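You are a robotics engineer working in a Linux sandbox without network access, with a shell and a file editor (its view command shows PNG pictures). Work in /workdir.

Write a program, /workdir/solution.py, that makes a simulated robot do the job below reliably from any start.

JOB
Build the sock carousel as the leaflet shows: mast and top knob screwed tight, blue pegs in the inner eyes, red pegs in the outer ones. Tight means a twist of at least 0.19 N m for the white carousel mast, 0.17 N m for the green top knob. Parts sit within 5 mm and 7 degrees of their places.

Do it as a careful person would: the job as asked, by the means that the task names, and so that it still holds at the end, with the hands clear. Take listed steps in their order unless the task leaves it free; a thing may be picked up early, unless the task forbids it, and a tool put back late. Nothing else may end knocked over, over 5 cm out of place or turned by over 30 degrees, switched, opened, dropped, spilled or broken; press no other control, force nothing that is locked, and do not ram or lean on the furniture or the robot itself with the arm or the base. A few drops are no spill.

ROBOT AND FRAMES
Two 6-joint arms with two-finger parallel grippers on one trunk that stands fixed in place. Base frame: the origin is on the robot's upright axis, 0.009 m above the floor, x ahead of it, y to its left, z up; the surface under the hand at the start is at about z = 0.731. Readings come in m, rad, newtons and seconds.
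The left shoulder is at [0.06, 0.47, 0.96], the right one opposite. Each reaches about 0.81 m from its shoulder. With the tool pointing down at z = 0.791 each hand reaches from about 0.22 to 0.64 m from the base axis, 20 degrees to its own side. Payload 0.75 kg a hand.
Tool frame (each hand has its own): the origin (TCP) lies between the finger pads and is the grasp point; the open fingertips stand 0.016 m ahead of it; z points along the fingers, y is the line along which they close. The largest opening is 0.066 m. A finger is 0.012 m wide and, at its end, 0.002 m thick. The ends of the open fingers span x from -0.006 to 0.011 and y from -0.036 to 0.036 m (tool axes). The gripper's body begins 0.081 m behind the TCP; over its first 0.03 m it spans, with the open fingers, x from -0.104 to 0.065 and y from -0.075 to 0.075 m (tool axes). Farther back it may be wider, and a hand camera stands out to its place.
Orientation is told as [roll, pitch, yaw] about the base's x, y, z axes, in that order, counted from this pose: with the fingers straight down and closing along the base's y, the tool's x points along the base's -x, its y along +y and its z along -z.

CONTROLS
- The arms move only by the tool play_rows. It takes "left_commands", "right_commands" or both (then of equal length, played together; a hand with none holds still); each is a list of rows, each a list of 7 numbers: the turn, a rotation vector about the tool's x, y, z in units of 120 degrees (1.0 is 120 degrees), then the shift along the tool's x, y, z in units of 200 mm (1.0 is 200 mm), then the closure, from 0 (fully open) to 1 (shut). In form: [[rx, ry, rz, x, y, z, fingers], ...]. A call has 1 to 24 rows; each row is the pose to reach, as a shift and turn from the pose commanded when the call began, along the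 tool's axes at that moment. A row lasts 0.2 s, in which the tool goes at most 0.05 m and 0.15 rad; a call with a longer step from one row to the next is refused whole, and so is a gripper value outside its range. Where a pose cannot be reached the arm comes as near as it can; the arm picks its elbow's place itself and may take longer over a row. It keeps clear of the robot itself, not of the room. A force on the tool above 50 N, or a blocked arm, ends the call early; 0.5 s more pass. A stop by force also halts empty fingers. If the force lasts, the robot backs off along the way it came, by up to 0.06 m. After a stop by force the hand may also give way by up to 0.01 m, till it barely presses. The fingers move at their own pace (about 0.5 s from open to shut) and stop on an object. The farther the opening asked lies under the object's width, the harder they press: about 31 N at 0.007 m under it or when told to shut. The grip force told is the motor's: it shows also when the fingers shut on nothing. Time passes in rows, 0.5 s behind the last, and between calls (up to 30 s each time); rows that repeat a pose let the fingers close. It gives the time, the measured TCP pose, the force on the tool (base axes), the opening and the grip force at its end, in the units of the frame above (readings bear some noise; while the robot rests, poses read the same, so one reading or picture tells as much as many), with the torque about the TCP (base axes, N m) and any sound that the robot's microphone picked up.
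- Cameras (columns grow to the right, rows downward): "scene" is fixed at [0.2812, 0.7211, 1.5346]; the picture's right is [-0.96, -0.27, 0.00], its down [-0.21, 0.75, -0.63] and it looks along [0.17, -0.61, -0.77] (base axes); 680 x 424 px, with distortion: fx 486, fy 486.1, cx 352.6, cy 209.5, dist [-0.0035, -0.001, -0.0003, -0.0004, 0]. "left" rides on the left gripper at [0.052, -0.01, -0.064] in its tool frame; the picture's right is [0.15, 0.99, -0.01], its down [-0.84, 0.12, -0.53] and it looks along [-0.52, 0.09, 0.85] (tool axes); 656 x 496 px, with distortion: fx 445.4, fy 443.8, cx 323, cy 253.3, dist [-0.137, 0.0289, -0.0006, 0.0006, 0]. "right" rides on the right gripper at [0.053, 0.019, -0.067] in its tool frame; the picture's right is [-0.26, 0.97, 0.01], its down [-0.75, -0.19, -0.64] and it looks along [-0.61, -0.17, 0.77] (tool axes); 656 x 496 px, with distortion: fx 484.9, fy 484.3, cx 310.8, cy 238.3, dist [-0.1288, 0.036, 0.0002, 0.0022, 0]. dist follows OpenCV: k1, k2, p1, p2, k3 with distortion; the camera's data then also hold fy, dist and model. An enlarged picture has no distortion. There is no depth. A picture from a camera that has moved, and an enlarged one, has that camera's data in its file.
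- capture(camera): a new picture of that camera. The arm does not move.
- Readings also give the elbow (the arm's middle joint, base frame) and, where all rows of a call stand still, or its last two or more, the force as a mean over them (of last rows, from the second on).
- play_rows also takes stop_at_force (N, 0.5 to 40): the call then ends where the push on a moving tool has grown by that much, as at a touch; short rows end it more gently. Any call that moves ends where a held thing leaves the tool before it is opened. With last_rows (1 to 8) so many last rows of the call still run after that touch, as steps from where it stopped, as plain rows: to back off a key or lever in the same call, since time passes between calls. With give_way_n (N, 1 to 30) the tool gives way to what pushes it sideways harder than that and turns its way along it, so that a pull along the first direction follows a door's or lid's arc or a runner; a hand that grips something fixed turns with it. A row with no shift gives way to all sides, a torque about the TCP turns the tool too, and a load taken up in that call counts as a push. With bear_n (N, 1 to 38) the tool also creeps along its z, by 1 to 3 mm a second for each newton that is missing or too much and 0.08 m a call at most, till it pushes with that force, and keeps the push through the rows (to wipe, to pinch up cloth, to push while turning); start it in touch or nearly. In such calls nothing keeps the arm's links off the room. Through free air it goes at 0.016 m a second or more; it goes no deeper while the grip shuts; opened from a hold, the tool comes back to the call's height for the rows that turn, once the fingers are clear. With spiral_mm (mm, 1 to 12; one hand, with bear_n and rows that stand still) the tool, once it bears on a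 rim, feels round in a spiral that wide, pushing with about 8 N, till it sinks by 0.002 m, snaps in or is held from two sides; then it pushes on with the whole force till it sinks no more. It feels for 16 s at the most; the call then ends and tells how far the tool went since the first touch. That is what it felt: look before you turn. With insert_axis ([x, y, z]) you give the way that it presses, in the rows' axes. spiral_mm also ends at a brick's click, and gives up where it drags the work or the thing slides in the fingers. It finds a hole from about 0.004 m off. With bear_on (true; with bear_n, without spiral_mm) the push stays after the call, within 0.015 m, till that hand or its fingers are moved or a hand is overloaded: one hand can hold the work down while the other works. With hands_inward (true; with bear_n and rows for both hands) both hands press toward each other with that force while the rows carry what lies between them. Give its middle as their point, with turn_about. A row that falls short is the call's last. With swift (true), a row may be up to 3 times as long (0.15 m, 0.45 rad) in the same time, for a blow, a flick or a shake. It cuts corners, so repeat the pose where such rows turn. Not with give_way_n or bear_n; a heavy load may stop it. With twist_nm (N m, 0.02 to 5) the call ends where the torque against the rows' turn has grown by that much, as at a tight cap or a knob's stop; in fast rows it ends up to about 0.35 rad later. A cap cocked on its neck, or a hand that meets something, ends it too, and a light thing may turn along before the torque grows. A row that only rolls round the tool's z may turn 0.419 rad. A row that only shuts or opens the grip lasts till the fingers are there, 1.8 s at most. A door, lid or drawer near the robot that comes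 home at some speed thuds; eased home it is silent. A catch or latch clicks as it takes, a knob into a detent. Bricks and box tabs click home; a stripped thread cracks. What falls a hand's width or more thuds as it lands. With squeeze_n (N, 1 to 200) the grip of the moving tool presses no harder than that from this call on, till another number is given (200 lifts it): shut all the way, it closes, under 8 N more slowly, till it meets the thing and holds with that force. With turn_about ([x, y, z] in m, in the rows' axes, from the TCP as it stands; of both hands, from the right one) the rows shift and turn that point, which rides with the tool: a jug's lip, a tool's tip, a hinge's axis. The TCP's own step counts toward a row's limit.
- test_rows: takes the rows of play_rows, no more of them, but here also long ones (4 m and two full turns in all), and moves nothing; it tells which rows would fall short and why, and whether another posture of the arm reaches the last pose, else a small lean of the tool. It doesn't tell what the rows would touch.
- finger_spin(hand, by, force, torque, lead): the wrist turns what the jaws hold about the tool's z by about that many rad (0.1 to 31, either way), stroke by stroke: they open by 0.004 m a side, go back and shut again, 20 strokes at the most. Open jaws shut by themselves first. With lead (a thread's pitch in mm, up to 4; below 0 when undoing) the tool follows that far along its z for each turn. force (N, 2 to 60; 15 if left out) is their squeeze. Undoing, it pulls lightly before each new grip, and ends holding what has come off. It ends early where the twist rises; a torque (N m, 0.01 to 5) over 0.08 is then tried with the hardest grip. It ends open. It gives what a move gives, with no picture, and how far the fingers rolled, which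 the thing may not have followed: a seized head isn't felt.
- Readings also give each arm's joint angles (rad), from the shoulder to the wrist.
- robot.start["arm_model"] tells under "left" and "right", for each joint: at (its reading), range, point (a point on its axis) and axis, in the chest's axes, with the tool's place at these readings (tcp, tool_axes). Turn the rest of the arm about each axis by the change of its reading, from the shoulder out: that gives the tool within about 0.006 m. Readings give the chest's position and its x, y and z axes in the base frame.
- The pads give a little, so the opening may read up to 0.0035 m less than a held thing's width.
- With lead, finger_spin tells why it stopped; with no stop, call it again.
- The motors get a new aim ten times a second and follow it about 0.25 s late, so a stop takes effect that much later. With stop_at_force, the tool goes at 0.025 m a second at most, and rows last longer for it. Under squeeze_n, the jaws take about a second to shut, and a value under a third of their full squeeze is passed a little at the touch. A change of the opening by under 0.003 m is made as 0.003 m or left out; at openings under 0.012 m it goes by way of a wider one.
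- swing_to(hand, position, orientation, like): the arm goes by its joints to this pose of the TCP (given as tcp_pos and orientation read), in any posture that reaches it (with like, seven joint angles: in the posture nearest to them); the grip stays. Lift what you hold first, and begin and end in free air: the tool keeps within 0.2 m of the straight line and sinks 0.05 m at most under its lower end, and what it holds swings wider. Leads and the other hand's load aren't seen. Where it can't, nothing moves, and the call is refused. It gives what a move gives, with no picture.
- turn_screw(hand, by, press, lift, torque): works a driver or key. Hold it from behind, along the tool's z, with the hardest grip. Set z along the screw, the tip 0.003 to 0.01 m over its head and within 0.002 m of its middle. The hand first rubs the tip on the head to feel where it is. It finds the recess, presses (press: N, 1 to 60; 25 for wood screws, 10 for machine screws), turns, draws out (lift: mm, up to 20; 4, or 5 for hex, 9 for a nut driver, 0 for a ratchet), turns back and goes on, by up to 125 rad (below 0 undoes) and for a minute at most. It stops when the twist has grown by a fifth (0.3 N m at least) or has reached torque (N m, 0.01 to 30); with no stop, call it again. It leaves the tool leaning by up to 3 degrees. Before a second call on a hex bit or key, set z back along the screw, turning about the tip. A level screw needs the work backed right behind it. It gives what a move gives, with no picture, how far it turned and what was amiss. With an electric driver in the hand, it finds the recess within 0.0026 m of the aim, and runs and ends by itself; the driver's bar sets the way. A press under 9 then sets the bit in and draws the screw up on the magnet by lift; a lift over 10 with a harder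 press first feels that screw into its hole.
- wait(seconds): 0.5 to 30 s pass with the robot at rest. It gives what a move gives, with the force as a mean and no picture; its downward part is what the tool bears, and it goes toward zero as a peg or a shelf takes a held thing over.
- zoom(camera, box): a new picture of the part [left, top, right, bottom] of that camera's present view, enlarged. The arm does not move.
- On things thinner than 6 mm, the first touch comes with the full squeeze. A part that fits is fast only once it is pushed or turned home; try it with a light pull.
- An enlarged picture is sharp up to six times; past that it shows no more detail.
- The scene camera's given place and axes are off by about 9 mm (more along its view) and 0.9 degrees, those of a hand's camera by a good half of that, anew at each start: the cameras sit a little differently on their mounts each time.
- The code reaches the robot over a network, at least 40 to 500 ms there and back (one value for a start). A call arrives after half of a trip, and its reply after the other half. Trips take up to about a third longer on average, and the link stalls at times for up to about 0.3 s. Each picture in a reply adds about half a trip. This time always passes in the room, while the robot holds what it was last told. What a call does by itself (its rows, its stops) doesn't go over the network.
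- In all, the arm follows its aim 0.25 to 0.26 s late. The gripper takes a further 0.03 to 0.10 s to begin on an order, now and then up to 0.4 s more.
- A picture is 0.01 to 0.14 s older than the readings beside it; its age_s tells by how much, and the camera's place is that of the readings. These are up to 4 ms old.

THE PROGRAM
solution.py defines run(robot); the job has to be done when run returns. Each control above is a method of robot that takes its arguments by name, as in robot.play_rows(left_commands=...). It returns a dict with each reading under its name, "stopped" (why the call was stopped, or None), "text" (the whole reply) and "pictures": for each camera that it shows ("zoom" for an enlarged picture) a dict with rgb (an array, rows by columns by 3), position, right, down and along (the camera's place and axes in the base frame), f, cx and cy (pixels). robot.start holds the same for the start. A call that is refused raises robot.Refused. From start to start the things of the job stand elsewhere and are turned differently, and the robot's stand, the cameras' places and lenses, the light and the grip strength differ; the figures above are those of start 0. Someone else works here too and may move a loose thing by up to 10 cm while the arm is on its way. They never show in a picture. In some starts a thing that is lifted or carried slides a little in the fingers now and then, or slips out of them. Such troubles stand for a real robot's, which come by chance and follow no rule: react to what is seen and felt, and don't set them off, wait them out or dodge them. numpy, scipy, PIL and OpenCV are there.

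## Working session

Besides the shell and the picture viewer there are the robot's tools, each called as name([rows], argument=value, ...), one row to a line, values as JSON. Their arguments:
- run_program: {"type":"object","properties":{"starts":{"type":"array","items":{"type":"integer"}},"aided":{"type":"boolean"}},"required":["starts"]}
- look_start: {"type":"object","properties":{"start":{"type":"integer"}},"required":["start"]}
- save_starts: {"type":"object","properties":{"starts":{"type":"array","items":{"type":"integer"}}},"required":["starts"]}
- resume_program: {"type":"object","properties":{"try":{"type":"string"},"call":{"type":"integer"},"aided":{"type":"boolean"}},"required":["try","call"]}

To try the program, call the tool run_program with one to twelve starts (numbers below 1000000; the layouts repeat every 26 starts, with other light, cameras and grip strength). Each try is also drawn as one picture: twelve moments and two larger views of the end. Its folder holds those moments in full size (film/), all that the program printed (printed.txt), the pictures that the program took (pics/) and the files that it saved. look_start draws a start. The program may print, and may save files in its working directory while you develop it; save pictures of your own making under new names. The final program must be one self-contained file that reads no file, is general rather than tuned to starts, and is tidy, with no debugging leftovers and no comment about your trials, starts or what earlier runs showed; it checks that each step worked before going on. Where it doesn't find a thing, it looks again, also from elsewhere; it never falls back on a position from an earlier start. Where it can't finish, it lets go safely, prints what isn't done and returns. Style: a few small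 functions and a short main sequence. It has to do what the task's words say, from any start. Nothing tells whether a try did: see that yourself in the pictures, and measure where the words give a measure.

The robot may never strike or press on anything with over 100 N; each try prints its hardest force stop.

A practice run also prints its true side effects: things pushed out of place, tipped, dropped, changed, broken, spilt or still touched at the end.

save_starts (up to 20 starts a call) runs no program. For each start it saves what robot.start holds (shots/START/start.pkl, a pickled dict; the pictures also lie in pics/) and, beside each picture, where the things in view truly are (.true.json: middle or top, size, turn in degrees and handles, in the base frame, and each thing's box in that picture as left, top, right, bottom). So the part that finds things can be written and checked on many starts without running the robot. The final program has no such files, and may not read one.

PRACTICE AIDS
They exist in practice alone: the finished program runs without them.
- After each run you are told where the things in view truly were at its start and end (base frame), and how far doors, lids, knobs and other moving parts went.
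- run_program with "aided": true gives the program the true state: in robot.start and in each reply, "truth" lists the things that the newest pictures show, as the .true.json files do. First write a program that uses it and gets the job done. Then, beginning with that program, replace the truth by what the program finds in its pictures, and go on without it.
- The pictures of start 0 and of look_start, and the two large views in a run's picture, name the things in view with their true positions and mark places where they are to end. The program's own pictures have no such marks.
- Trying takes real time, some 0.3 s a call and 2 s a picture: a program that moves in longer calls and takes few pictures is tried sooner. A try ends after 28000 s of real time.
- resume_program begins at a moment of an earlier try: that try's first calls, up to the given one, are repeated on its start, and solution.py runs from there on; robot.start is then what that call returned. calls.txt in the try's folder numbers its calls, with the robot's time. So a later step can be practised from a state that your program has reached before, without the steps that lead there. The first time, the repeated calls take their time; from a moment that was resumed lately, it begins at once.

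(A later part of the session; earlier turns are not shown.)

```bash
cd /workdir && cat src/10_geometry.py src/20_picture.py src/30_shapes.py src/32_parts.py src/33_job.py
```

```text
"""Builds the sock carousel: mast, collar, hub, four arms, knob, blue pegs, red pegs.

The arms first calibrate themselves from their own pictures. Every part is then found by its
colour, measured by fitting its shape to close pictures, and checked once it has been put on.
"""
import contextlib
import copy
import itertools
from collections import namedtuple

import cv2
import numpy as np
from scipy import ndimage, sparse
from scipy.optimize import least_squares
from scipy.sparse.csgraph import connected_components
from scipy.spatial.distance import cdist
from scipy.spatial.transform import Rotation

# ---------------------------------------------------------------- geometry

MM = 0.001
DEG = np.pi / 180
X, Y, Z = np.eye(3)
DOWN = np.diag([-1.0, 1.0, -1.0])
inv, norm = np.linalg.inv, np.linalg.norm
random = np.random.default_rng(0)


class Failed(Exception):
    """A step did not work."""


def unit(v):
    return v / np.maximum(norm(v, axis=-1, keepdims=True), 1e-12)


def rot(vectors):
    vectors = np.array(vectors, float)
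    return Rotation.from_rotvec(vectors.reshape(-1, 3)).as_matrix().reshape(vectors.shape + (3,))


def rotvec(poses):
    return Rotation.from_matrix(poses[..., :3, :3]).as_rotvec()


def frame(axes=np.eye(3), origin=(0, 0, 0)):
    pose = np.zeros(np.broadcast_shapes(np.shape(axes)[:-2], np.shape(origin)[:-1]) + (4, 4))
    pose[..., :3, :3], pose[..., :3, 3], pose[..., 3, 3] = axes, origin, 1
    return pose


def shift(vectors):
    return frame(origin=vectors)


def turn(axis, angles):
    return frame(rot(np.multiply.outer(angles, axis)))


def about(point, motion):
    return shift(point) @ motion @ shift(-point)


def apply(poses, points):
    if np.ndim(points) == 1:
        return poses[..., :3, :3] @ points + poses[..., :3, 3]
    return points @ poses[..., :3, :3].swapaxes(-1, -2) + poses[..., None, :3, 3]


def heading(vectors):
    return np.arctan2(vectors[..., 1], vectors[..., 0])


def wrap(angle, period=2 * np.pi):
    return (angle + period / 2) % period - period / 2


def angle_between(a, b):
    return np.arctan2(norm(np.cross(a, b), axis=-1), np.sum(a * b, -1))


def blend(a, b, shares):
    step = inv(a) @ b
    return a @ shift(np.multiply.outer(shares, step[:3, 3])) @ turn(rotvec(step), shares)


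def combinations(*choices):
    return [grid.ravel() for grid in np.meshgrid(*choices, indexing="ij")]


# ---------------------------------------------------------------- the arms' kinematics

SHOULDER = {"left": np.array([0.06, 0.47, 0.96]), "right": np.array([0.06, -0.47, 0.96])}
MIRROR = {"left": np.array([-1, 1, 1, -1, 1, -1]), "right": np.ones(6)}
JOINT_AXES = np.array([Z, Y, Y, Z, Y, Z])
LINKS = np.array([0 * Z, [0.05955, 0, 0.3], 0.3 * Z, 0 * Z, 0 * Z, 0.1998 * Z])
JOINT_MIN = np.array([-1.6, -1.2, 0.42, -2.8, 0.2, -2.9])
JOINT_MAX = np.array([1.6, 1.18, 2.95, 2.8, 2.13, 2.9])


def chain(side, q):
    """The frames at the far ends of an arm's six links."""
    frames = [shift(SHOULDER[side])]
    for axis, link, angles in zip(JOINT_AXES, LINKS, np.moveaxis(q, -1, 0)):
        frames.append(frames[-1] @ turn(axis, angles) @ shift(link))
    return frames[1:]


def forward(side, q):
    return chain(side, q)[-1]


def inverse(side, poses):
    """Elbow-up joint angles; for a pose out of reach the elbow comes out straight."""
    wrist = apply(poses, -LINKS[5]) - SHOULDER[side]
    out, up, span, upper = norm(wrist[..., :2], axis=-1), wrist[..., 2], norm(wrist, axis=-1), norm(LINKS[1])
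    cosine = (upper ** 2 + span ** 2 - LINKS[2, 2] ** 2) / (2 * upper * span)
    lean = np.arctan2(out, up) - np.arccos(np.clip(cosine, -1, 1))
    fore = np.arctan2(out - upper * np.sin(lean), up - upper * np.cos(lean))
    hand = (turn(Y, -fore) @ turn(Z, -heading(wrist)) @ poses)[..., :3, :3]
    lean = lean - np.arctan2(LINKS[1, 0], LINKS[1, 2])
    return np.stack([heading(wrist), lean, fore - lean, heading(hand[..., 2]), angle_between(hand[..., 2], Z),
                     np.arctan2(hand[..., 2, 1], -hand[..., 2, 0])], -1)


def joint_room(q):
    """How far the joints are from their nearest limit."""
    return np.minimum(q - JOINT_MIN, JOINT_MAX - q).min(-1)


# ---------------------------------------------------------------- pictures

def ramp(value, low, high):
    return np.clip((value - low) / (high - low), 0, 1)


def chroma(rgb):
    return np.diff(np.log(rgb.astype(np.float32) + 8), axis=-1)


def sample(image, pixels):
    """The image's values at a 2-D array of pixel positions."""
    return cv2.remap(image, pixels.astype(np.float32), None, cv2.INTER_LINEAR, borderMode=cv2.BORDER_REPLICATE)


class Picture:
    """A hand camera's picture, free of distortion, with the readings it was taken at."""

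    def __init__(self, hand, data):
        self.hand, self.joints, self.gap = hand, hand.motor_joints(), hand.gap
        self.lens = np.array([[data["f"], 0, data["cx"]], [0, data.get("fy", data["f"]), data["cy"]], [0, 0, 1]])
        self.rgb = np.ascontiguousarray(data["rgb"])
        if np.any(data.get("dist", 0)):
            self.rgb = cv2.undistort(self.rgb, self.lens, np.array(data["dist"], float))
        self.size = np.array(self.rgb.shape[1::-1])
        self.place()

    def place(self):
        self.tool = forward(self.hand.side, self.joints + self.hand.offsets)
        self.camera = self.tool @ self.hand.mount
        self.covers = fingers(self.tool, self.gap - 1.5 * MM)

    def project(self, points):
        image = apply(inv(self.camera), points) @ self.lens.T
        return image[..., :2] / np.maximum(image[..., 2:], 1e-3)

    def shows(self, points, border=3):
        pixels = self.project(points)
        return np.all((pixels > border) & (pixels < self.size - 1 - border), axis=-1)

    def unhidden(self):
        """1 where the hand's own fingers are not in the way."""
        mask = np.ones(self.rgb.shape[:2], np.uint8)
        for body in self.covers:
            edges = body.to_world(body.shape.edges[:, 0])
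            pixels = self.project(np.r_[edges, edges - 15 * MM * body.axis])
            cv2.fillConvexPoly(mask, cv2.convexHull(pixels[abs(pixels).max(1) < 3e4].astype(np.int32)), 0)
        return cv2.erode(mask, np.ones((9, 9))).astype(np.float32)

    def likeness(self, colour, rgb):
        """From 0 to 1: how much these pixel values look like that colour."""
        green, blue = np.moveaxis(chroma(rgb) - self.hand.colour_cast, -1, 0)
        if colour == "red":
            return ramp(0.4 * np.minimum(blue, 0) - green, 0.43, 0.7)
        if colour == "blue":
            return ramp(blue, 0.1, 0.3) * ramp(green, -0.05, 0.1)
        if colour == "green":
            return ramp(green, 0.05, 0.25) * ramp(-blue, -0.08, 0.04)
        if colour == "white":
            return ramp(np.hypot(green, 0.6 * blue), 0.22, 0.12) * ramp(rgb[..., 1] * 1.0, 70, 130)
        return ramp(rgb.max(-1) * 1.0, 120, 80) * ramp(np.hypot(green, 0.6 * blue), 0.3, 0.18)


# ---------------------------------------------------------------- shapes

class Loft:
    """A solid, or a hole, through rounded rectangles stacked along z.

    A section is (z, corner radius, half length, half width, centre x, centre y) in mm.
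    """

    def __init__(self, *sections, hole=False, coloured=True):
        self.sections = np.array([np.pad(s, (0, 6 - len(s))) for s in sections], float) * MM
        self.hole, self.coloured = hole, coloured
        z, radius, length, width, x, y = self.sections.T[:, :, None]
        steps = 2 if not radius.any() else 4 if length.any() else 17
        angle = (np.arange(4)[:, None] + np.linspace(0, 1, steps)).ravel() * np.pi / 2
        rings = np.stack([x + radius * np.cos(angle) + length * np.repeat([1, -1, -1, 1], steps),
                          y + radius * np.sin(angle) + width * np.repeat([1, 1, -1, -1], steps),
                          z + 0 * angle], -1)
        self.rings = rings[:, norm(rings - np.roll(rings, 1, 1), axis=2).max(0) > 1e-9]

    def distance(self, points):
        """About the distance from the surface, below 0 inside."""
        heights, z = self.sections[:, 0], points[..., 2]
        radius, length, width, x, y = (np.interp(z, heights, c) if np.ptp(c) else c[0] for c in self.sections.T[1:])
        dx, dy = abs(points[..., 0] - x) - length, abs(points[..., 1] - y) - width
        side = np.hypot(np.maximum(dx, 0), np.maximum(dy, 0)) + np.minimum(np.maximum(dx, dy), 0) - radius
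        return np.maximum(side, np.maximum(heights[0] - z, z - heights[-1]) - self.hole * MM)

    def edges(self):
        """Rows of (point, tangent, one face's normal, the other face's normal) along the mesh's edges."""
        rings, ahead = self.rings, np.roll(self.rings, -1, 1)
        normals = unit(np.cross(ahead[1:] - rings[:-1], rings[1:] - ahead[:-1])) * (-1 if self.hole else 1)
        cap = np.broadcast_to(Z, (1,) + rings.shape[1:])
        around = np.stack([rings, ahead - rings, np.r_[-cap, normals], np.r_[normals, cap]], 2)
        along = np.stack([rings[:-1], np.diff(rings, axis=0), np.roll(normals, 1, 1), normals], 2)
        edges = np.r_[around.reshape(-1, 4, 3), along.reshape(-1, 4, 3)]
        counts = np.ceil(norm(edges[:, 1], axis=1) / (1.5 * MM) - 1e-3).astype(int)
        edges = np.repeat(edges, counts, axis=0)
        edges[:, 0] += edges[:, 1] * np.concatenate([(np.arange(n) + 0.5) / n for n in counts if n])[:, None]
        edges[:, 1] = unit(edges[:, 1])
        return edges


class Shape:
    """Solids less holes, at their nominal size."""

    def __init__(self, *lofts):
        self.lofts = lofts
        edges = [loft.edges() for loft in lofts]
        owner = np.repeat(np.arange(len(lofts)), [len(e) for e in edges])
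        edges = np.vstack(edges)
        outward = 0.2 * MM * unit(edges[:, 2] + edges[:, 3])
        exposed = (self.distance(edges[:, 0] + outward) > 0) & (self.distance(edges[:, 0] - outward) < 0)
        self.edges = edges[exposed]
        self.coloured = np.array([loft.coloured for loft in lofts])[owner[exposed]]
        self.low, self.high = self.edges[:, 0].min(0), self.edges[:, 0].max(0)
        points = random.uniform(self.low - 9 * MM, self.high + 9 * MM, (6000, 3))
        depth = self.distance(points)
        coloured = np.min([loft.distance(points) for loft in lofts if loft.coloured], 0) < 0
        self.inside = points[(depth < -MM) & coloured][:100]
        self.around = points[(depth > 3 * MM) & (depth < 8 * MM)][:100]
        self.core = self.inside.mean(0)

    def distance(self, points):
        distance = np.min([loft.distance(points) for loft in self.lofts if not loft.hole], 0)
        return np.max([distance] + [-loft.distance(points) for loft in self.lofts if loft.hole], 0)

    def blocks(self, starts, steps):
        """Which of the segments from starts to starts + steps pass through the shape."""
        bounds = (np.array([self.low, self.high])[:, None] - starts) / (steps + 1e-12)
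        enter, leave = np.maximum(bounds.min(0).max(1), 0), np.minimum(bounds.max(0).min(1), 1)
        blocked = enter < leave
        if blocked.any():
            shares = np.linspace(enter[blocked], leave[blocked], 48, axis=1)[..., None]
            blocked[blocked] = (self.distance(starts[blocked, None] + shares * steps[blocked, None]) < -0.12 * MM).any(1)
        return blocked


class Body:
    """A shape of some colour and scale at a pose in the base frame."""

    def __init__(self, shape, colour, pose, scale=1.0):
        self.shape, self.colour, self.pose, self.scale = shape, colour, pose, scale
        self.share = 0.0

    def point(self, x=0.0, y=0.0, z=0.0):
        return self.to_world(np.array([x, y, z]) * MM)

    def to_world(self, points):
        return apply(self.pose, points * self.scale)

    def to_local(self, points):
        return apply(inv(self.pose), points) / self.scale

    def place(self, poses):
        """Poses given on the shape, in the base frame."""
        return self.pose @ frame(poses[..., :3, :3], poses[..., :3, 3] * self.scale)

    def at(self, pose):
        return Body(self.shape, self.colour, pose, self.scale)

    @property
    def core(self):
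        return self.to_world(self.shape.core)

    @property
    def upright(self):
        return self.axis[2] > 0.95

    @property
    def axis(self):
        return self.pose[:3, 2]

    @property
    def yaw(self):
        return heading(self.pose[:3, 0])

    def distance(self, points):
        return self.shape.distance(self.to_local(points)) * self.scale

    def overlaps(self, other):
        return np.mean(other.distance(self.to_world(self.shape.inside)) < 0) > 0.15

    def blocks(self, starts, ends):
        starts = self.to_local(starts)
        return self.shape.blocks(starts, self.to_local(ends) - starts)


def displace(bodies, motion):
    for body in bodies:
        body.pose = motion @ body.pose


SOCKET, INNER_EYE, OUTER_EYE = 19.6, 55.4, 108.4
FOOT = Shape(Loft((0, 75), (10, 75), (16, 67.9), (26.1, 16), (32, 16)),
             Loft((32, 4), (43, 4), (44, 3), coloured=False))
MAST = Shape(Loft((0, 12.2), (0.4, 12.6), (131, 12.6), (131, 17), (135, 17)),
             Loft((135, 6), (179, 6), (181, 4), (191, 4), (192, 3), coloured=False))
COLLAR = Shape(Loft((0, 15.4), (0.6, 16), (8.4, 16), (9, 15.4)),
               Loft((0, 7.6), (1.2, 6.4), (7.8, 6.4), (9, 7.6), hole=True))
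HUB = Shape(Loft(*[(z, r, 27.1, 27.1) for z, r in ((0, 0), (0.6, 1.3), (1.9, 1.9), (26.1, 1.9), (27.4, 1.3), (28, 0))]),
            Loft((0, 6.4), (28, 6.4), hole=True),
            *[Loft(*[(z, 0, 6.25, 6.25, *(SOCKET * way[:2])) for z in (4, 28)], hole=True) for way in (X, Y, -X, -Y)])
ARM = Shape(Loft((-3, 0, 4.6, 4.6), (0, 0, 6, 6), (22, 0, 6, 6)),
            Loft(*[(z, 0, 52, 5.95, 46.05) for z in (22, 31)]),
            *[Loft((22, 13.5, 0, 0, x), (31, 13.5, 0, 0, x)) for x in (INNER_EYE, OUTER_EYE)],
            *[Loft((22, 9.05, 0, 0, x), (29.7, 9.05, 0, 0, x), (31, 10.4, 0, 0, x), hole=True)
              for x in (INNER_EYE, OUTER_EYE)])
KNOB = Shape(Loft((0, 27), (2.4, 27), (3, 26.4), (3, 14.7), (19.6, 14.5), (22.7, 12)))
PEG = Shape(Loft((0, 0, 4.1, 2.9), (8, 0, 4.1, 4.7), (25.7, 0, 4.1, 4.7), (49, 0, 4.1, 6.95)),
            Loft((49, 6.5), (51, 8.45), (60.1, 8.45), (60.1, 11.8), (69, 11.8), (71, 9.8)))
TRAY = Loft((-4, 8, 143, 93), (1, 8, 143, 93))
PEG_TRAY = Shape(TRAY, Loft((0, 16, 0, 0, 98, -60), (34, 16, 0, 0, 98, -60)),
                 *[Loft((54, 13, 0, 0, x, y), (64, 13, 0, 0, x, y)) for x in (-103, -13) for y in (-72, -24, 24, 72)])
ARM_TRAY = Shape(TRAY, *[Loft((0, r, 11 - r, 0, x, y), (20, r, 11 - r, 0, x, y))
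                         for x in (-123, -73, -23, 27) for r, y in ((11, 57), (2, -22))])
LEAFLET = Shape(Loft((-12, 0, 260, 200), (12, 0, 260, 200)))
TRUNK = Shape(Loft((0, 0, 160, 700), (850, 0, 160, 700)), *[Loft((0, 70, 0, 0, 60, y), (990, 70, 0, 0, 60, y)) for y in (-470, 470)])
FINGERTIPS = np.array([3.5, 0, 16]) * MM


def finger(sign, gap=0.0):
    return Loft((-45, 0, 22.5, 11.1, -2, sign * (gap / 2 + 17.6)), (16, 0, 4.95, 0.75, 3.55, sign * (gap / 2 + 0.6)))


FINGERS = {sign: Shape(finger(sign)) for sign in (1, -1)}


def fingers(tool, gap):
    return [Body(shape, "black", tool @ shift(sign * gap / 2 * Y)) for sign, shape in FINGERS.items()]


# ---------------------------------------------------------------- the leaflet's steps, and ways to grip each part

Step = namedtuple("Step", "name shape colour base seats depth rise", defaults=[0])
Grip = namedtuple("Grip", "pose width cost")
QUARTERS, ALL_ROUND = turn(Z, np.arange(0, 360, 90) * DEG), turn(Z, np.arange(0, 360, 15) * DEG)
ROLLED = [turn(X, roll * DEG) @ way for roll in range(0, 360, 90) for way in QUARTERS[::2]]
SYMMETRY = {FOOT: ALL_ROUND, MAST: ALL_ROUND, COLLAR: np.r_[ALL_ROUND, ALL_ROUND @ about(4.5 * MM * Z, turn(X, np.pi))],
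            HUB: QUARTERS, ARM: QUARTERS[:1], KNOB: ALL_ROUND, PEG: ALL_ROUND}


def offset(x, z):
    return shift(np.array([x, 0, z]) * MM)


# A part slides in by the depth; by the rise it then still has to be screwed or pressed home.
STEPS = [Step("white mast", MAST, "white", FOOT, [offset(0, 32)], 6 * MM, rise=6 * MM),
         Step("black collar", COLLAR, "black", MAST, [offset(0, 135)], 57 * MM),
         Step("green hub", HUB, "green", MAST, [offset(0, 144)], 48 * MM),
         Step("white arms", ARM, "white", HUB, QUARTERS @ offset(SOCKET, 6) @ turn(Y, 1.5 * DEG), 25 * MM),
         Step("green knob", KNOB, "green", HUB, [offset(0, 39.5)], 2 * MM, rise=9 * MM),
         Step("blue pegs", PEG, "blue", ARM, [offset(INNER_EYE, -29.1)], 45 * MM, rise=15 * MM),
         Step("red pegs", PEG, "red", ARM, [offset(OUTER_EYE, -29.1)], 45 * MM, rise=15 * MM)]
COUNT = {MAST: 1, COLLAR: 1, HUB: 1, ARM: 4, KNOB: 1, PEG: 4}


def grips(x, z, width, pitches, turns=QUARTERS[:1], cost=0.0):
    """Grips across the part's y at that point. At a pitch above 0 the camera looks from lower down and sees more."""
    return [Grip(offset(x, z) @ turned @ turn(Y, -pitch * DEG) @ frame(DOWN), width * MM,
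                 cost + abs(pitch - 10) / 60 + ramp(-pitch, 0, 30)) for pitch in pitches for turned in turns]


STEEP, FLAT, UNDER = [-45, -35, -25, -12, 0, 10, 18, 25, 31, 37, 45], [-105, -90, -75, -60, 60, 75, 90, 105], [*range(120, 250, 20)]
GRIPS = {MAST: grips(0, 128, 34, STEEP) + grips(0, 100, 25.2, FLAT + [-125, -45, 45, 125]) + grips(0, 65, 25.2, FLAT, cost=1.5),
         COLLAR: grips(0, 7, 32, STEEP + FLAT),
         HUB: grips(0, 15, 58, STEEP + FLAT + UNDER),
         ARM: grips(2, 29, 12, STEEP + FLAT) + grips(2, 29, 12, STEEP + FLAT, QUARTERS[2:3], 0.7)
         + grips(0, 8, 12, UNDER, QUARTERS, 2) + grips(26, 26.5, 10.5, (-30, 0, 30), ROLLED, 4) + grips(82, 26.5, 10.5, (-30, 0, 30), ROLLED, 6),
         KNOB: grips(0, 12, 29, STEEP + FLAT) + grips(0, 1.5, 54, FLAT + UNDER, cost=2),
         PEG: grips(0, 66.5, 23.6, STEEP + FLAT) + grips(0, 55, 17, FLAT + UNDER, cost=1.5) + grips(0, 22, 9, FLAT + UNDER, cost=3)}
DRAG_GRIPS = grips(0, 33, 32, STEEP + [60])
SPIN_GRIPS = grips(26, 25, 12, (-15, 0, 15), QUARTERS[::2])
PRESS_GRIPS = grips(0, 67.5, 23.6, STEEP)
PAD = np.array([3.5, 0, 12]) * MM
```

```bash
cd /workdir && cat src/35_fit.py src/40_calibrate.py src/45_find.py
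```

```text
# ---------------------------------------------------------------- fitting shapes to pictures

Match = namedtuple("Match", "share count")


def outline(body, picture, covers):
    """The body's edges that the picture can show: their numbers, and which of them border on another colour."""
    eye, edges = picture.camera[:3, 3], body.shape.edges
    facing = np.einsum("nj,nkj->nk", body.to_local(eye) - edges[:, 0], edges[:, 2:]) > 0
    contour = facing[:, 0] != facing[:, 1]
    crease = facing.all(1) & (np.sum(edges[:, 2] * edges[:, 3], 1) < 0.82)
    chosen = np.flatnonzero(contour | crease)
    chosen = chosen[picture.shows(body.to_world(edges[chosen, 0]))]
    begin, end = picture.project(body.to_world(edges[chosen, 0] + np.multiply.outer([0, 1.3 * MM], edges[chosen, 1])))
    lengths = np.minimum(norm(end - begin, axis=1), 3)
    chosen = chosen[np.unique(lengths.cumsum() // max(2.5, lengths.sum() / 700), return_index=True)[1]]
    for cover in covers:
        chosen = chosen[~cover.blocks(body.to_world(edges[chosen, 0]), eye)]
    beside = body.to_world(edges[chosen, 0] + 0.7 * MM * unit(edges[chosen, 2] + edges[chosen, 3]))
    free = ~np.any([cover.blocks(6 * beside - 5 * eye, eye) for cover in {body, *covers} if cover.colour == body.colour], 0)
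    return chosen, contour[chosen] & free & body.shape.coloured[chosen]


def find_edges(body, picture, chosen, border, reach):
    """Seeks each edge in the picture. Gives points, normals, offsets along them and strengths from 0 to 1."""
    edges = body.shape.edges[chosen]
    points, (tangents, outward) = body.to_world(edges[:, 0]), [edges[:, 1], edges[:, 2] + edges[:, 3]] @ body.pose[:3, :3].T
    sight = points - picture.camera[:3, 3]
    normals = unit(np.cross(tangents, sight))
    normals *= np.sign(np.sum(normals * outward, 1, keepdims=True) + 1e-9)
    pixel = norm(sight, axis=1) / picture.lens[0, 0]
    step = np.maximum(0.7 * pixel, reach / 10)[:, None]
    offsets = np.arange(-24, 25) * step
    line = points[:, None] + offsets[..., None] * normals[:, None]
    rgb = np.mean([sample(picture.rgb, picture.project(line + (k * pixel[:, None] * tangents)[:, None]))
                   for k in (-1.5, 0, 1.5)], 0)
    slope = norm(ndimage.gaussian_filter1d(rgb, 1.0, axis=1, order=1), axis=2)
    slope /= np.sqrt(rgb.mean((1, 2))[:, None] + 20)
    alike = picture.likeness(body.colour, rgb)
    leaves = np.roll(alike, 3, 1) * (1 - 0.75 * np.roll(alike, -3, 1))
    strength = slope / (slope + 0.4) * np.where(border[:, None], 0.1 + 0.9 * leaves, 0.5)
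    strength *= (slope >= np.roll(slope, 1, 1)) & (slope > np.roll(slope, -1, 1))
    near = np.exp(-0.5 * (offsets / np.maximum(reach, 1.5 * pixel[:, None])) ** 2)
    rows, best = np.arange(len(points)), 3 + (strength ** 2 * near)[:, 3:-3].argmax(1)
    before, peak, after = (slope[rows, best + k] for k in (-1, 0, 1))
    between = np.clip((after - before) / (2 * np.maximum(2 * peak - before - after, 1e-6)), -0.5, 0.5)
    return points, normals, offsets[rows, best] + between * step[:, 0], strength[rows, best], pixel


def fit(bodies, pictures, others=(), reach=3 * MM, slack=(0.1, 0.1, 0.1, 0.01, 0.01, 0.01, 0), pivot=None):
    """Moves the bodies as one until their edges lie on those in the pictures.

    slack tells how far the first may be off at the pivot: in turn about its axes, along the base's axes, and in scale.
    Returns the share of their border that was found, and a count of all edges found less those missed.
    """
    lead, total, slack = bodies[0], np.zeros(7), np.array(slack) + 1e-7
    centre = lead.shape.core if pivot is None else lead.to_local(pivot)
    covers = [*bodies, *(other for other in others if other not in bodies)]
    for stage, reach in enumerate(np.geomspace(reach, 0.25 * MM, 8)):
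        if stage % 3 == 0:
            seen = [(body, p, *outline(body, p, covers + p.covers)) for body in bodies for p in pictures]
            seen = [view for view in seen if len(view[2])]
            if sum(view[3].sum() for view in seen) < 12:
                return Match(0.0, 0.0)
        points, normals, offsets, strength, pixel = map(np.concatenate, zip(*[find_edges(*view, reach) for view in seen]))
        pivot = lead.to_world(centre)
        effect = np.c_[np.cross(points - pivot, normals) @ lead.pose[:3, :3], normals, np.sum((points - pivot) * normals, 1)]
        noise, move = np.maximum(0.6 * reach, 0.8 * pixel), np.zeros(7)
        for _ in range(5):
            weight = (strength / noise / (1 + ((offsets - effect @ move) / noise) ** 2 / 2)) ** 2 / (1 + len(points) / 60)
            move = np.linalg.solve(effect.T * weight @ effect + np.diag(slack ** -2),
                                   effect.T @ (weight * offsets) - total / slack ** 2)
        total += move
        lead.scale *= 1 + move[6]
        displace(bodies, frame(rot(lead.pose[:3, :3] @ move[:3]), pivot + move[3:6]) @ shift(-lead.to_world(centre)))
    on_edge = (abs(offsets - effect @ move) < np.maximum(0.4 * MM, 1.2 * pixel)) & (strength > 0.18)
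    return Match(on_edge[np.concatenate([view[3] for view in seen])].mean(), np.sum(on_edge - 0.35))


def best_fit(bodies, pictures, others, slack, pivot):
    """Fits from several beginnings, turned about the pivot, until the bodies fit well; returns the best share."""
    lead, begin, trials = bodies[0], bodies[0].pose, []
    for reach, spread in [(1.2, 0), (4, 0), (12, 0)] + [(5, 1)] * 7:
        error = spread * random.normal(0, slack)
        motion = about(pivot, frame(rot(begin[:3, :3] @ error[:3]), 0.5 * error[3:6]))
        displace(bodies, motion @ begin @ inv(lead.pose))
        match = fit(bodies, pictures, others, reach * MM, slack, apply(motion, pivot))
        trials.append((match.count * (1 - 0.05 * spread), match.share, lead.pose))
        _, share, pose = max(trials, key=lambda trial: trial[0])
        if share > 0.75 and len(trials) > 1:
            break
    displace(bodies, pose @ inv(lead.pose))
    return share


# ---------------------------------------------------------------- self-calibration

PARKED = np.array([-0.2, -0.6, 2.0, 0, 1.5, 0])
SURVEY = np.array([[-0.3, -0.4, 2.0, 0.0, 1.7, -1.3], [0.3, -0.1, 1.6, -0.1, 1.6, -1.5],
                   [1.1, -0.2, 2.0, -0.8, 0.7, -2.1], [0.9, 0.0, 1.8, -0.8, 1.8, -1.1],
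                   [0.8, 0.4, 1.0, 0.0, 1.8, -1.0], [0.4, -0.3, 1.9, -0.1, 1.9, 0.1],
                   [0.9, -0.3, 1.9, 0.0, 1.5, 0.4], [0.5, 0.2, 1.3, 0.1, 2.0, 0.8],
                   [1.0, 0.7, 0.6, 0.1, 1.4, 1.4], [0.7, -0.2, 2.0, 0.7, 1.2, 0.6],
                   [0.3, -0.5, 2.3, 0.8, 0.6, 2.1], [-0.2, 0.2, 1.4, 0.7, 1.6, 2.2]])


def fingertips_in_camera(pictures):
    """Where one hand's open fingers end, from the mean of its pictures, in which only they are sharp."""
    mean = copy.copy(pictures[0])
    mean.rgb, mean.covers = np.mean([picture.rgb for picture in pictures], 0).astype(np.uint8), []
    jaws = Body(Shape(finger(1, mean.gap / MM), finger(-1, mean.gap / MM)), "black", mean.tool)
    fit([jaws], [mean], reach=8 * MM, slack=(0, 0, 0, 0.01, 0.01, 0.01, 0))
    found = fit([jaws], [mean], slack=(0.005, 0.005, 0.005, 0.01, 0.01, 0.01, 0)).share
    return apply(inv(mean.camera), jaws.to_world(FINGERTIPS)), 0.4 * MM if found > 0.75 else 1.0


def features(picture):
    hsv = cv2.cvtColor(cv2.GaussianBlur(picture.rgb, (0, 0), 2), cv2.COLOR_RGB2HSV)
    dark = ((hsv[..., 2] < 110) & (hsv[..., 1] < 70) | (hsv[..., 2] < 40)).astype(np.uint8)
    dark = cv2.dilate(cv2.morphologyEx(dark, cv2.MORPH_OPEN, np.ones((15, 15))), np.ones((21, 21)))
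    sift = cv2.SIFT_create(1500, contrastThreshold=0.015, enable_precise_upscale=True)
    keys, words = sift.detectAndCompute(cv2.cvtColor(picture.rgb, cv2.COLOR_RGB2GRAY), 1 - dark)
    return np.array([key.pt for key in keys]), np.sqrt(words / words.sum(1, keepdims=True))


def feature_tracks(pictures):
    """Spots seen in three pictures or more: each sighting's picture, spot and direction in the camera."""
    pixels, words = zip(*map(features, pictures))
    flat = [(spots - p.lens[:2, 2]) / p.lens.diagonal()[:2] for p, spots in zip(pictures, pixels)]
    first = np.cumsum([0] + [len(spots) for spots in flat])
    links = []
    for i, j in itertools.combinations(range(len(pictures)), 2):
        apart = 1 - words[i] @ words[j].T
        best, two = apart.argmin(1), np.partition(apart, 1, axis=1)
        a = np.flatnonzero((two[:, 0] < 0.6 * two[:, 1]) & (apart.argmin(0)[best] == np.arange(len(best))))
        if len(a) >= 16:
            agree = cv2.findEssentialMat(flat[i][a], flat[j][best[a]], np.eye(3), cv2.RANSAC, 0.999, 0.002)[1]
            if agree is not None and agree.sum() >= 14:
                links.append(np.c_[a + first[i], best[a] + first[j]][agree.ravel() > 0])
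    links = np.vstack(links)
    graph = sparse.coo_matrix((np.ones(len(links)), links.T), (first[-1], first[-1]))
    spot = connected_components(graph, directed=False)[1]
    keep = np.bincount(spot)[spot] >= 3
    shot = np.repeat(np.arange(len(pictures)), np.diff(first))
    directions = unit(np.c_[np.vstack(flat), np.ones(first[-1])])
    return shot[keep], np.unique(spot[keep], return_inverse=True)[1], directions[keep]


def triangulate(pictures, tracks, weights):
    """The spots' places, and the angle by which each sighting misses its spot."""
    shot, spot, directions = tracks
    cameras = np.array([picture.camera for picture in pictures])[shot]
    rays, origins = np.einsum("nij,nj->ni", cameras[:, :3, :3], directions), cameras[:, :3, 3]
    across = np.eye(3) - rays[:, :, None] * rays[:, None, :]
    total = sparse.csr_matrix((weights ** 2, (spot, np.arange(len(spot)))))
    places = np.linalg.solve((total @ across.reshape(-1, 9)).reshape(-1, 3, 3) + 1e-12 * np.eye(3),
                             (total @ np.einsum("nij,nj->ni", across, origins))[..., None])[..., 0]
    return places, unit(places[spot] - origins) - rays


def calibrate(hands, pictures):
    """Finds the joint offsets and camera mounts that make all pictures agree; returns the spots seen."""
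    tracks = feature_tracks(pictures)
    tips = [fingertips_in_camera([p for p in pictures if p.hand is hand]) for hand in hands]
    spread = np.array([0.018, 0.006, 0.006, 0.04, 0.02, 0.04, 0.006, 0.006, 0.006, 0.004, 0.004, 0.008])

    def misses(errors):
        for hand, error in zip(hands, errors.reshape(-1, 12) * spread):
            hand.offsets, hand.mount = error[:6], hand.told_mount @ frame(rot(error[6:9]), error[9:])
        for picture in pictures:
            picture.place()
        return triangulate(pictures, tracks, weights)[1]

    def residuals(errors):
        sightings = (misses(errors) * weights[:, None]).ravel() / tolerance
        ends = [(apply(hand.mount, tip) - FINGERTIPS) / doubt for hand, (tip, doubt) in zip(hands, tips)]
        return np.concatenate([sightings, errors, *ends])

    best, weights = np.zeros(12 * len(hands)), np.ones(len(tracks[0]))
    for tolerance in (0.05, 0.02, 0.01, 0.005, 0.002, 0.001, 0.001):
        for _ in range(3):
            weights = 1 / (1 + (norm(misses(best), axis=1) / (2 * tolerance)) ** 2)
        best = least_squares(residuals, best, max_nfev=3).x
    miss = norm(misses(best), axis=1)
    if np.median(miss) > 0.002:
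        raise Failed("the hand cameras' pictures do not agree")
    return triangulate(pictures, tracks, weights)[0][np.bincount(tracks[1], miss < 0.0015) >= 3]


# ---------------------------------------------------------------- finding things on the table

VOXEL = 3 * MM
CORNER, GRID = np.array([0.12, -0.72]), (210, 480)
CELLS = CORNER + VOXEL * np.moveaxis(np.indices(GRID), 0, -1)
RESTS = {FOOT: [Z], MAST: [Z, (1, 0, 0.03), (1, 0, 0.25), (1, 0, -0.2)], COLLAR: [Z, X, X + Z],
         HUB: [Z, -Z, X, (0.5, 0, 1), (0.5, 0, -1)], KNOB: [Z, -Z, (0.8, 0, -0.59), (0.5, 0, 1)],
         ARM: [Z, (-0.15, 0, 1), (0.2, 0, 1), -Z, (0, 1, 0.33), (0, -1, 0.33), (0.25, 0, -1), (-0.25, 0, -1)],
         PEG: [Z, -Z, (1, 0, 0.14), (1, 0, -0.25), (1, 0, 0.6)]}


def grid_to_picture(picture, height):
    cell = np.array([[0, VOXEL, CORNER[0]], [VOXEL, 0, CORNER[1]], [0, 0, height], [0, 0, 1]])
    return picture.lens @ (inv(picture.camera) @ cell)[:3]


def top_view(picture, image, height):
    """The image as it falls on the level grid at that height."""
    return cv2.warpPerspective(image.astype(np.float32, copy=False), grid_to_picture(picture, height), GRID[::-1],
                               flags=cv2.INTER_LINEAR | cv2.WARP_INVERSE_MAP)


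def look_up(grid, cells):
    return grid.ravel()[np.ravel_multi_index(np.moveaxis(cells, -1, 0), grid.shape, mode="clip")]


def cells_of(places):
    return np.rint(places / VOXEL).astype(int)


def colour_votes(pictures, colour, heights, table, sheets):
    """For each voxel, the share of the pictures that show the colour there, with the table and no sheet behind it."""
    masks, floor = [], np.c_[CELLS[table], np.full(table.sum(), heights[0])]
    for p in pictures:
        alike, behind = p.likeness(colour, p.rgb), np.float32(table)
        for sheet in sheets:
            behind[table] *= ~sheet.blocks(floor, p.camera[:3, 3])
        votes = alike * cv2.warpPerspective(behind, grid_to_picture(p, heights[0]), p.size)
        masks.append(np.float32(np.dstack([votes, votes + 1 - alike]) * p.unhidden()[..., None]))
    sums = (sum(top_view(p, mask, height) for p, mask in zip(pictures, masks)) for height in heights)
    return np.dstack([total[..., 0] / np.maximum(total[..., 1], 3) for total in sums])


def tippings(model):
    """The ways in which a part may lie, with its core at the origin."""
    for up in unit(np.array(RESTS[model.shape], float)):
        yield turn(unit(np.cross(up, Z) + 1e-6 * X), angle_between(up, Z)) @ shift(-model.shape.core * model.scale)


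def templates(model):
    """The poses in which a part is sought, each with the number of places to try it at."""
    for tipped in tippings(model):
        if abs(tipped[2, 2]) > 0.999 and model.shape not in (HUB, ARM):
            yield tipped, 2500
        else:
            yield from ((pose, 250) for pose in turn(Z, np.arange(0, 360, 7.5) * DEG) @ tipped)


def guesses(model, pictures, heights, table, known):
    """Yields, spot by spot, the poses in which the model fills the voxels of its colour, the best ones first."""
    sheets = [body for body in known if body.shape is LEAFLET and body.colour == model.colour]
    votes, origin = colour_votes(pictures, model.colour, heights, table, sheets), np.r_[CORNER, heights[0]]

    def clear(body):
        cells = np.argwhere(votes > 0.2)
        votes[tuple(cells[body.distance(origin + cells * VOXEL) < 4 * MM].T)] = 0.2

    def score(cells):
        return look_up(votes, cells).mean(-1) @ [1, -0.7]

    for body in known:
        clear(body)
    places = random.permutation(np.argwhere(ndimage.binary_dilation(votes > 0.6) & table[..., None]))[:30000]
    trials = []
    for pose, count in templates(model):
        probes = cells_of(model.at(pose).to_world(np.array([model.shape.inside, model.shape.around])))
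        lowest = model.at(pose).to_world(model.shape.edges[:, 0])[:, 2].min()
        odds = 0.05 * (pose[2, 2] > 0.95) - 0.15 * ramp(places[:, 2] * VOXEL + lowest, 9 * MM, 30 * MM)
        odds -= places[:, 2] * VOXEL + lowest < -3 * MM
        best = np.argsort(-score(places[:, None, None] + probes[:, :12]) - odds)[:count]
        values = score(places[best, None, None] + probes) + odds[best]
        trials += [(value, place, pose, probes) for value, place in zip(values, places[best]) if value > 0.15]
    trials.sort(key=lambda trial: -trial[0])
    for value, place, _, probes in trials:
        if score(place + probes) > value - 0.1:
            poses = [shift(origin + at * VOXEL) @ pose for other, at, pose, _ in trials
                     if other > value - 0.25 and norm(at - place) < 5]
            yield poses
            clear(model.at(poses[0]))


def distinct(model, poses):
    """The model in the first few of these poses that are turned clearly apart."""
    axes, bodies = [0, 2] if model.shape is ARM else [2], []
    for pose in poses:
        if len(bodies) < 6 and all(norm((pose - body.pose)[:3, axes]) > 0.7 for body in bodies):
            bodies.append(model.at(pose))
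    return bodies


def find(model, count, pictures, heights, table, known):
    """Up to so many things like the model."""
    found = []
    for poses in itertools.islice(guesses(model, pictures, heights, table, known), count + 5):
        bodies = distinct(model, poses)
        near = sorted((p for p in pictures if p.shows(bodies[0].core)), key=lambda p: norm(p.camera[:3, 3] - bodies[0].core))
        shares, counts = np.array([fit([body], near[:8], known + found, 5 * MM) for body in bodies]).T
        best = np.argmax(shares + 0.2 * counts / max(counts.max(), 100) + [0.03 * body.upright for body in bodies])
        bodies[best].share = shares[best]
        if shares[best] > 0.35 and not any(bodies[best].overlaps(body) for body in found):
            found.append(bodies[best])
        if sum(body.share > 0.5 for body in found) == count:
            break
    return sorted(found, key=lambda body: -body.share)[:count]


def plan_view(pictures, height):
    """The logarithm of the table's colours as seen from straight above."""
    views = np.array([top_view(p, np.dstack([np.log(cv2.blur(p.rgb, (3, 3)) + 8.0), p.unhidden()]), height) for p in pictures])
    return np.ma.median(np.ma.array(views, mask=np.repeat(views[..., 3:] < 0.99, 4, -1)), 0).filled(0)[..., :3]


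def find_table(view, foot):
    """For each cell, how far it lies within the top that the foot stands on."""
    warmth = cv2.blur(view[..., 0] - view[..., 2], (3, 3))
    around = abs(norm(CELLS - foot.point()[:2], axis=2) - 0.09 * foot.scale) < 5 * MM
    labels = ndimage.label(ndimage.binary_opening(warmth > 0.55 * np.median(warmth[around]), iterations=3))[0]
    top = ndimage.binary_fill_holes(labels == 1 + np.bincount(labels[around], minlength=2)[1:].argmax())
    top = ndimage.minimum_filter(ndimage.maximum_filter(top, 25), 25)
    return VOXEL * (ndimage.distance_transform_edt(top) - ndimage.distance_transform_edt(~top))


def find_tray(view, region, shape, foot):
    """The tray whose rim lies best on the edges in that region."""
    edges = np.minimum(norm([ndimage.gaussian_gradient_magnitude(view[..., k], 1) for k in range(3)], axis=0), 0.1)
    turns, scores = turn(Z, np.arange(-45, 46) * DEG), []
    for rim in apply(turns, TRAY.rings[0] * foot.scale * 0.97):
        kernel = cv2.polylines(np.zeros((141, 141)), [np.int32(np.rint(rim[:, 1::-1] / VOXEL + 70))], True, 1)
        scores.append(cv2.filter2D(edges * region, -1, kernel / kernel.sum(), borderType=cv2.BORDER_CONSTANT))
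    k, i, j = np.unravel_index(np.argmax(scores), np.shape(scores))
    return Body(shape, "brown", shift(np.r_[CELLS[i, j], foot.point()[2]]) @ turns[k], foot.scale)


def find_leaflet(spots):
    """The slanted sheet behind the work, as a slab through the spots of its print."""
    spots = spots[np.all((spots > [0.45, -0.5, 0.74]) & (spots < [0.95, 0.5, 1.05]), axis=1)]
    if len(spots) < 8:
        return []
    a, b, c = spots[np.random.default_rng(0).integers(len(spots), size=(3, 300))]
    normals = unit(np.cross(b - a, c - a) + 1e-9)
    on_plane = abs(normals @ spots.T - np.sum(normals * a, 1, keepdims=True)) < 3 * MM
    spots = spots[on_plane[on_plane.sum(1).argmax()]]
    normal = np.linalg.svd(spots - spots.mean(0))[2][2]
    level = unit(np.cross(Z, normal))
    axes = np.c_[level, np.cross(normal, level), normal]
    middle = axes @ ((spots @ axes).min(0) + (spots @ axes).max(0)) / 2
    return [Body(LEAFLET, "white", frame(axes, middle))]


def white_balance(hand, pictures, leaflet):
    paper = leaflet.to_world(np.stack(np.meshgrid(*[np.linspace(-0.08, 0.08, 12)] * 2, [0]), -1)[:, :, 0])
    rgb = np.vstack([sample(p.rgb, p.project(paper))[p.shows(paper)] for p in pictures if p.hand is hand])
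    rgb = rgb[(rgb.min(1) > 130) & (rgb.max(1) < 250)]
    if len(rgb) > 40:
        hand.colour_cast = np.clip(np.median(chroma(rgb), 0), -0.2, 0.2)
```

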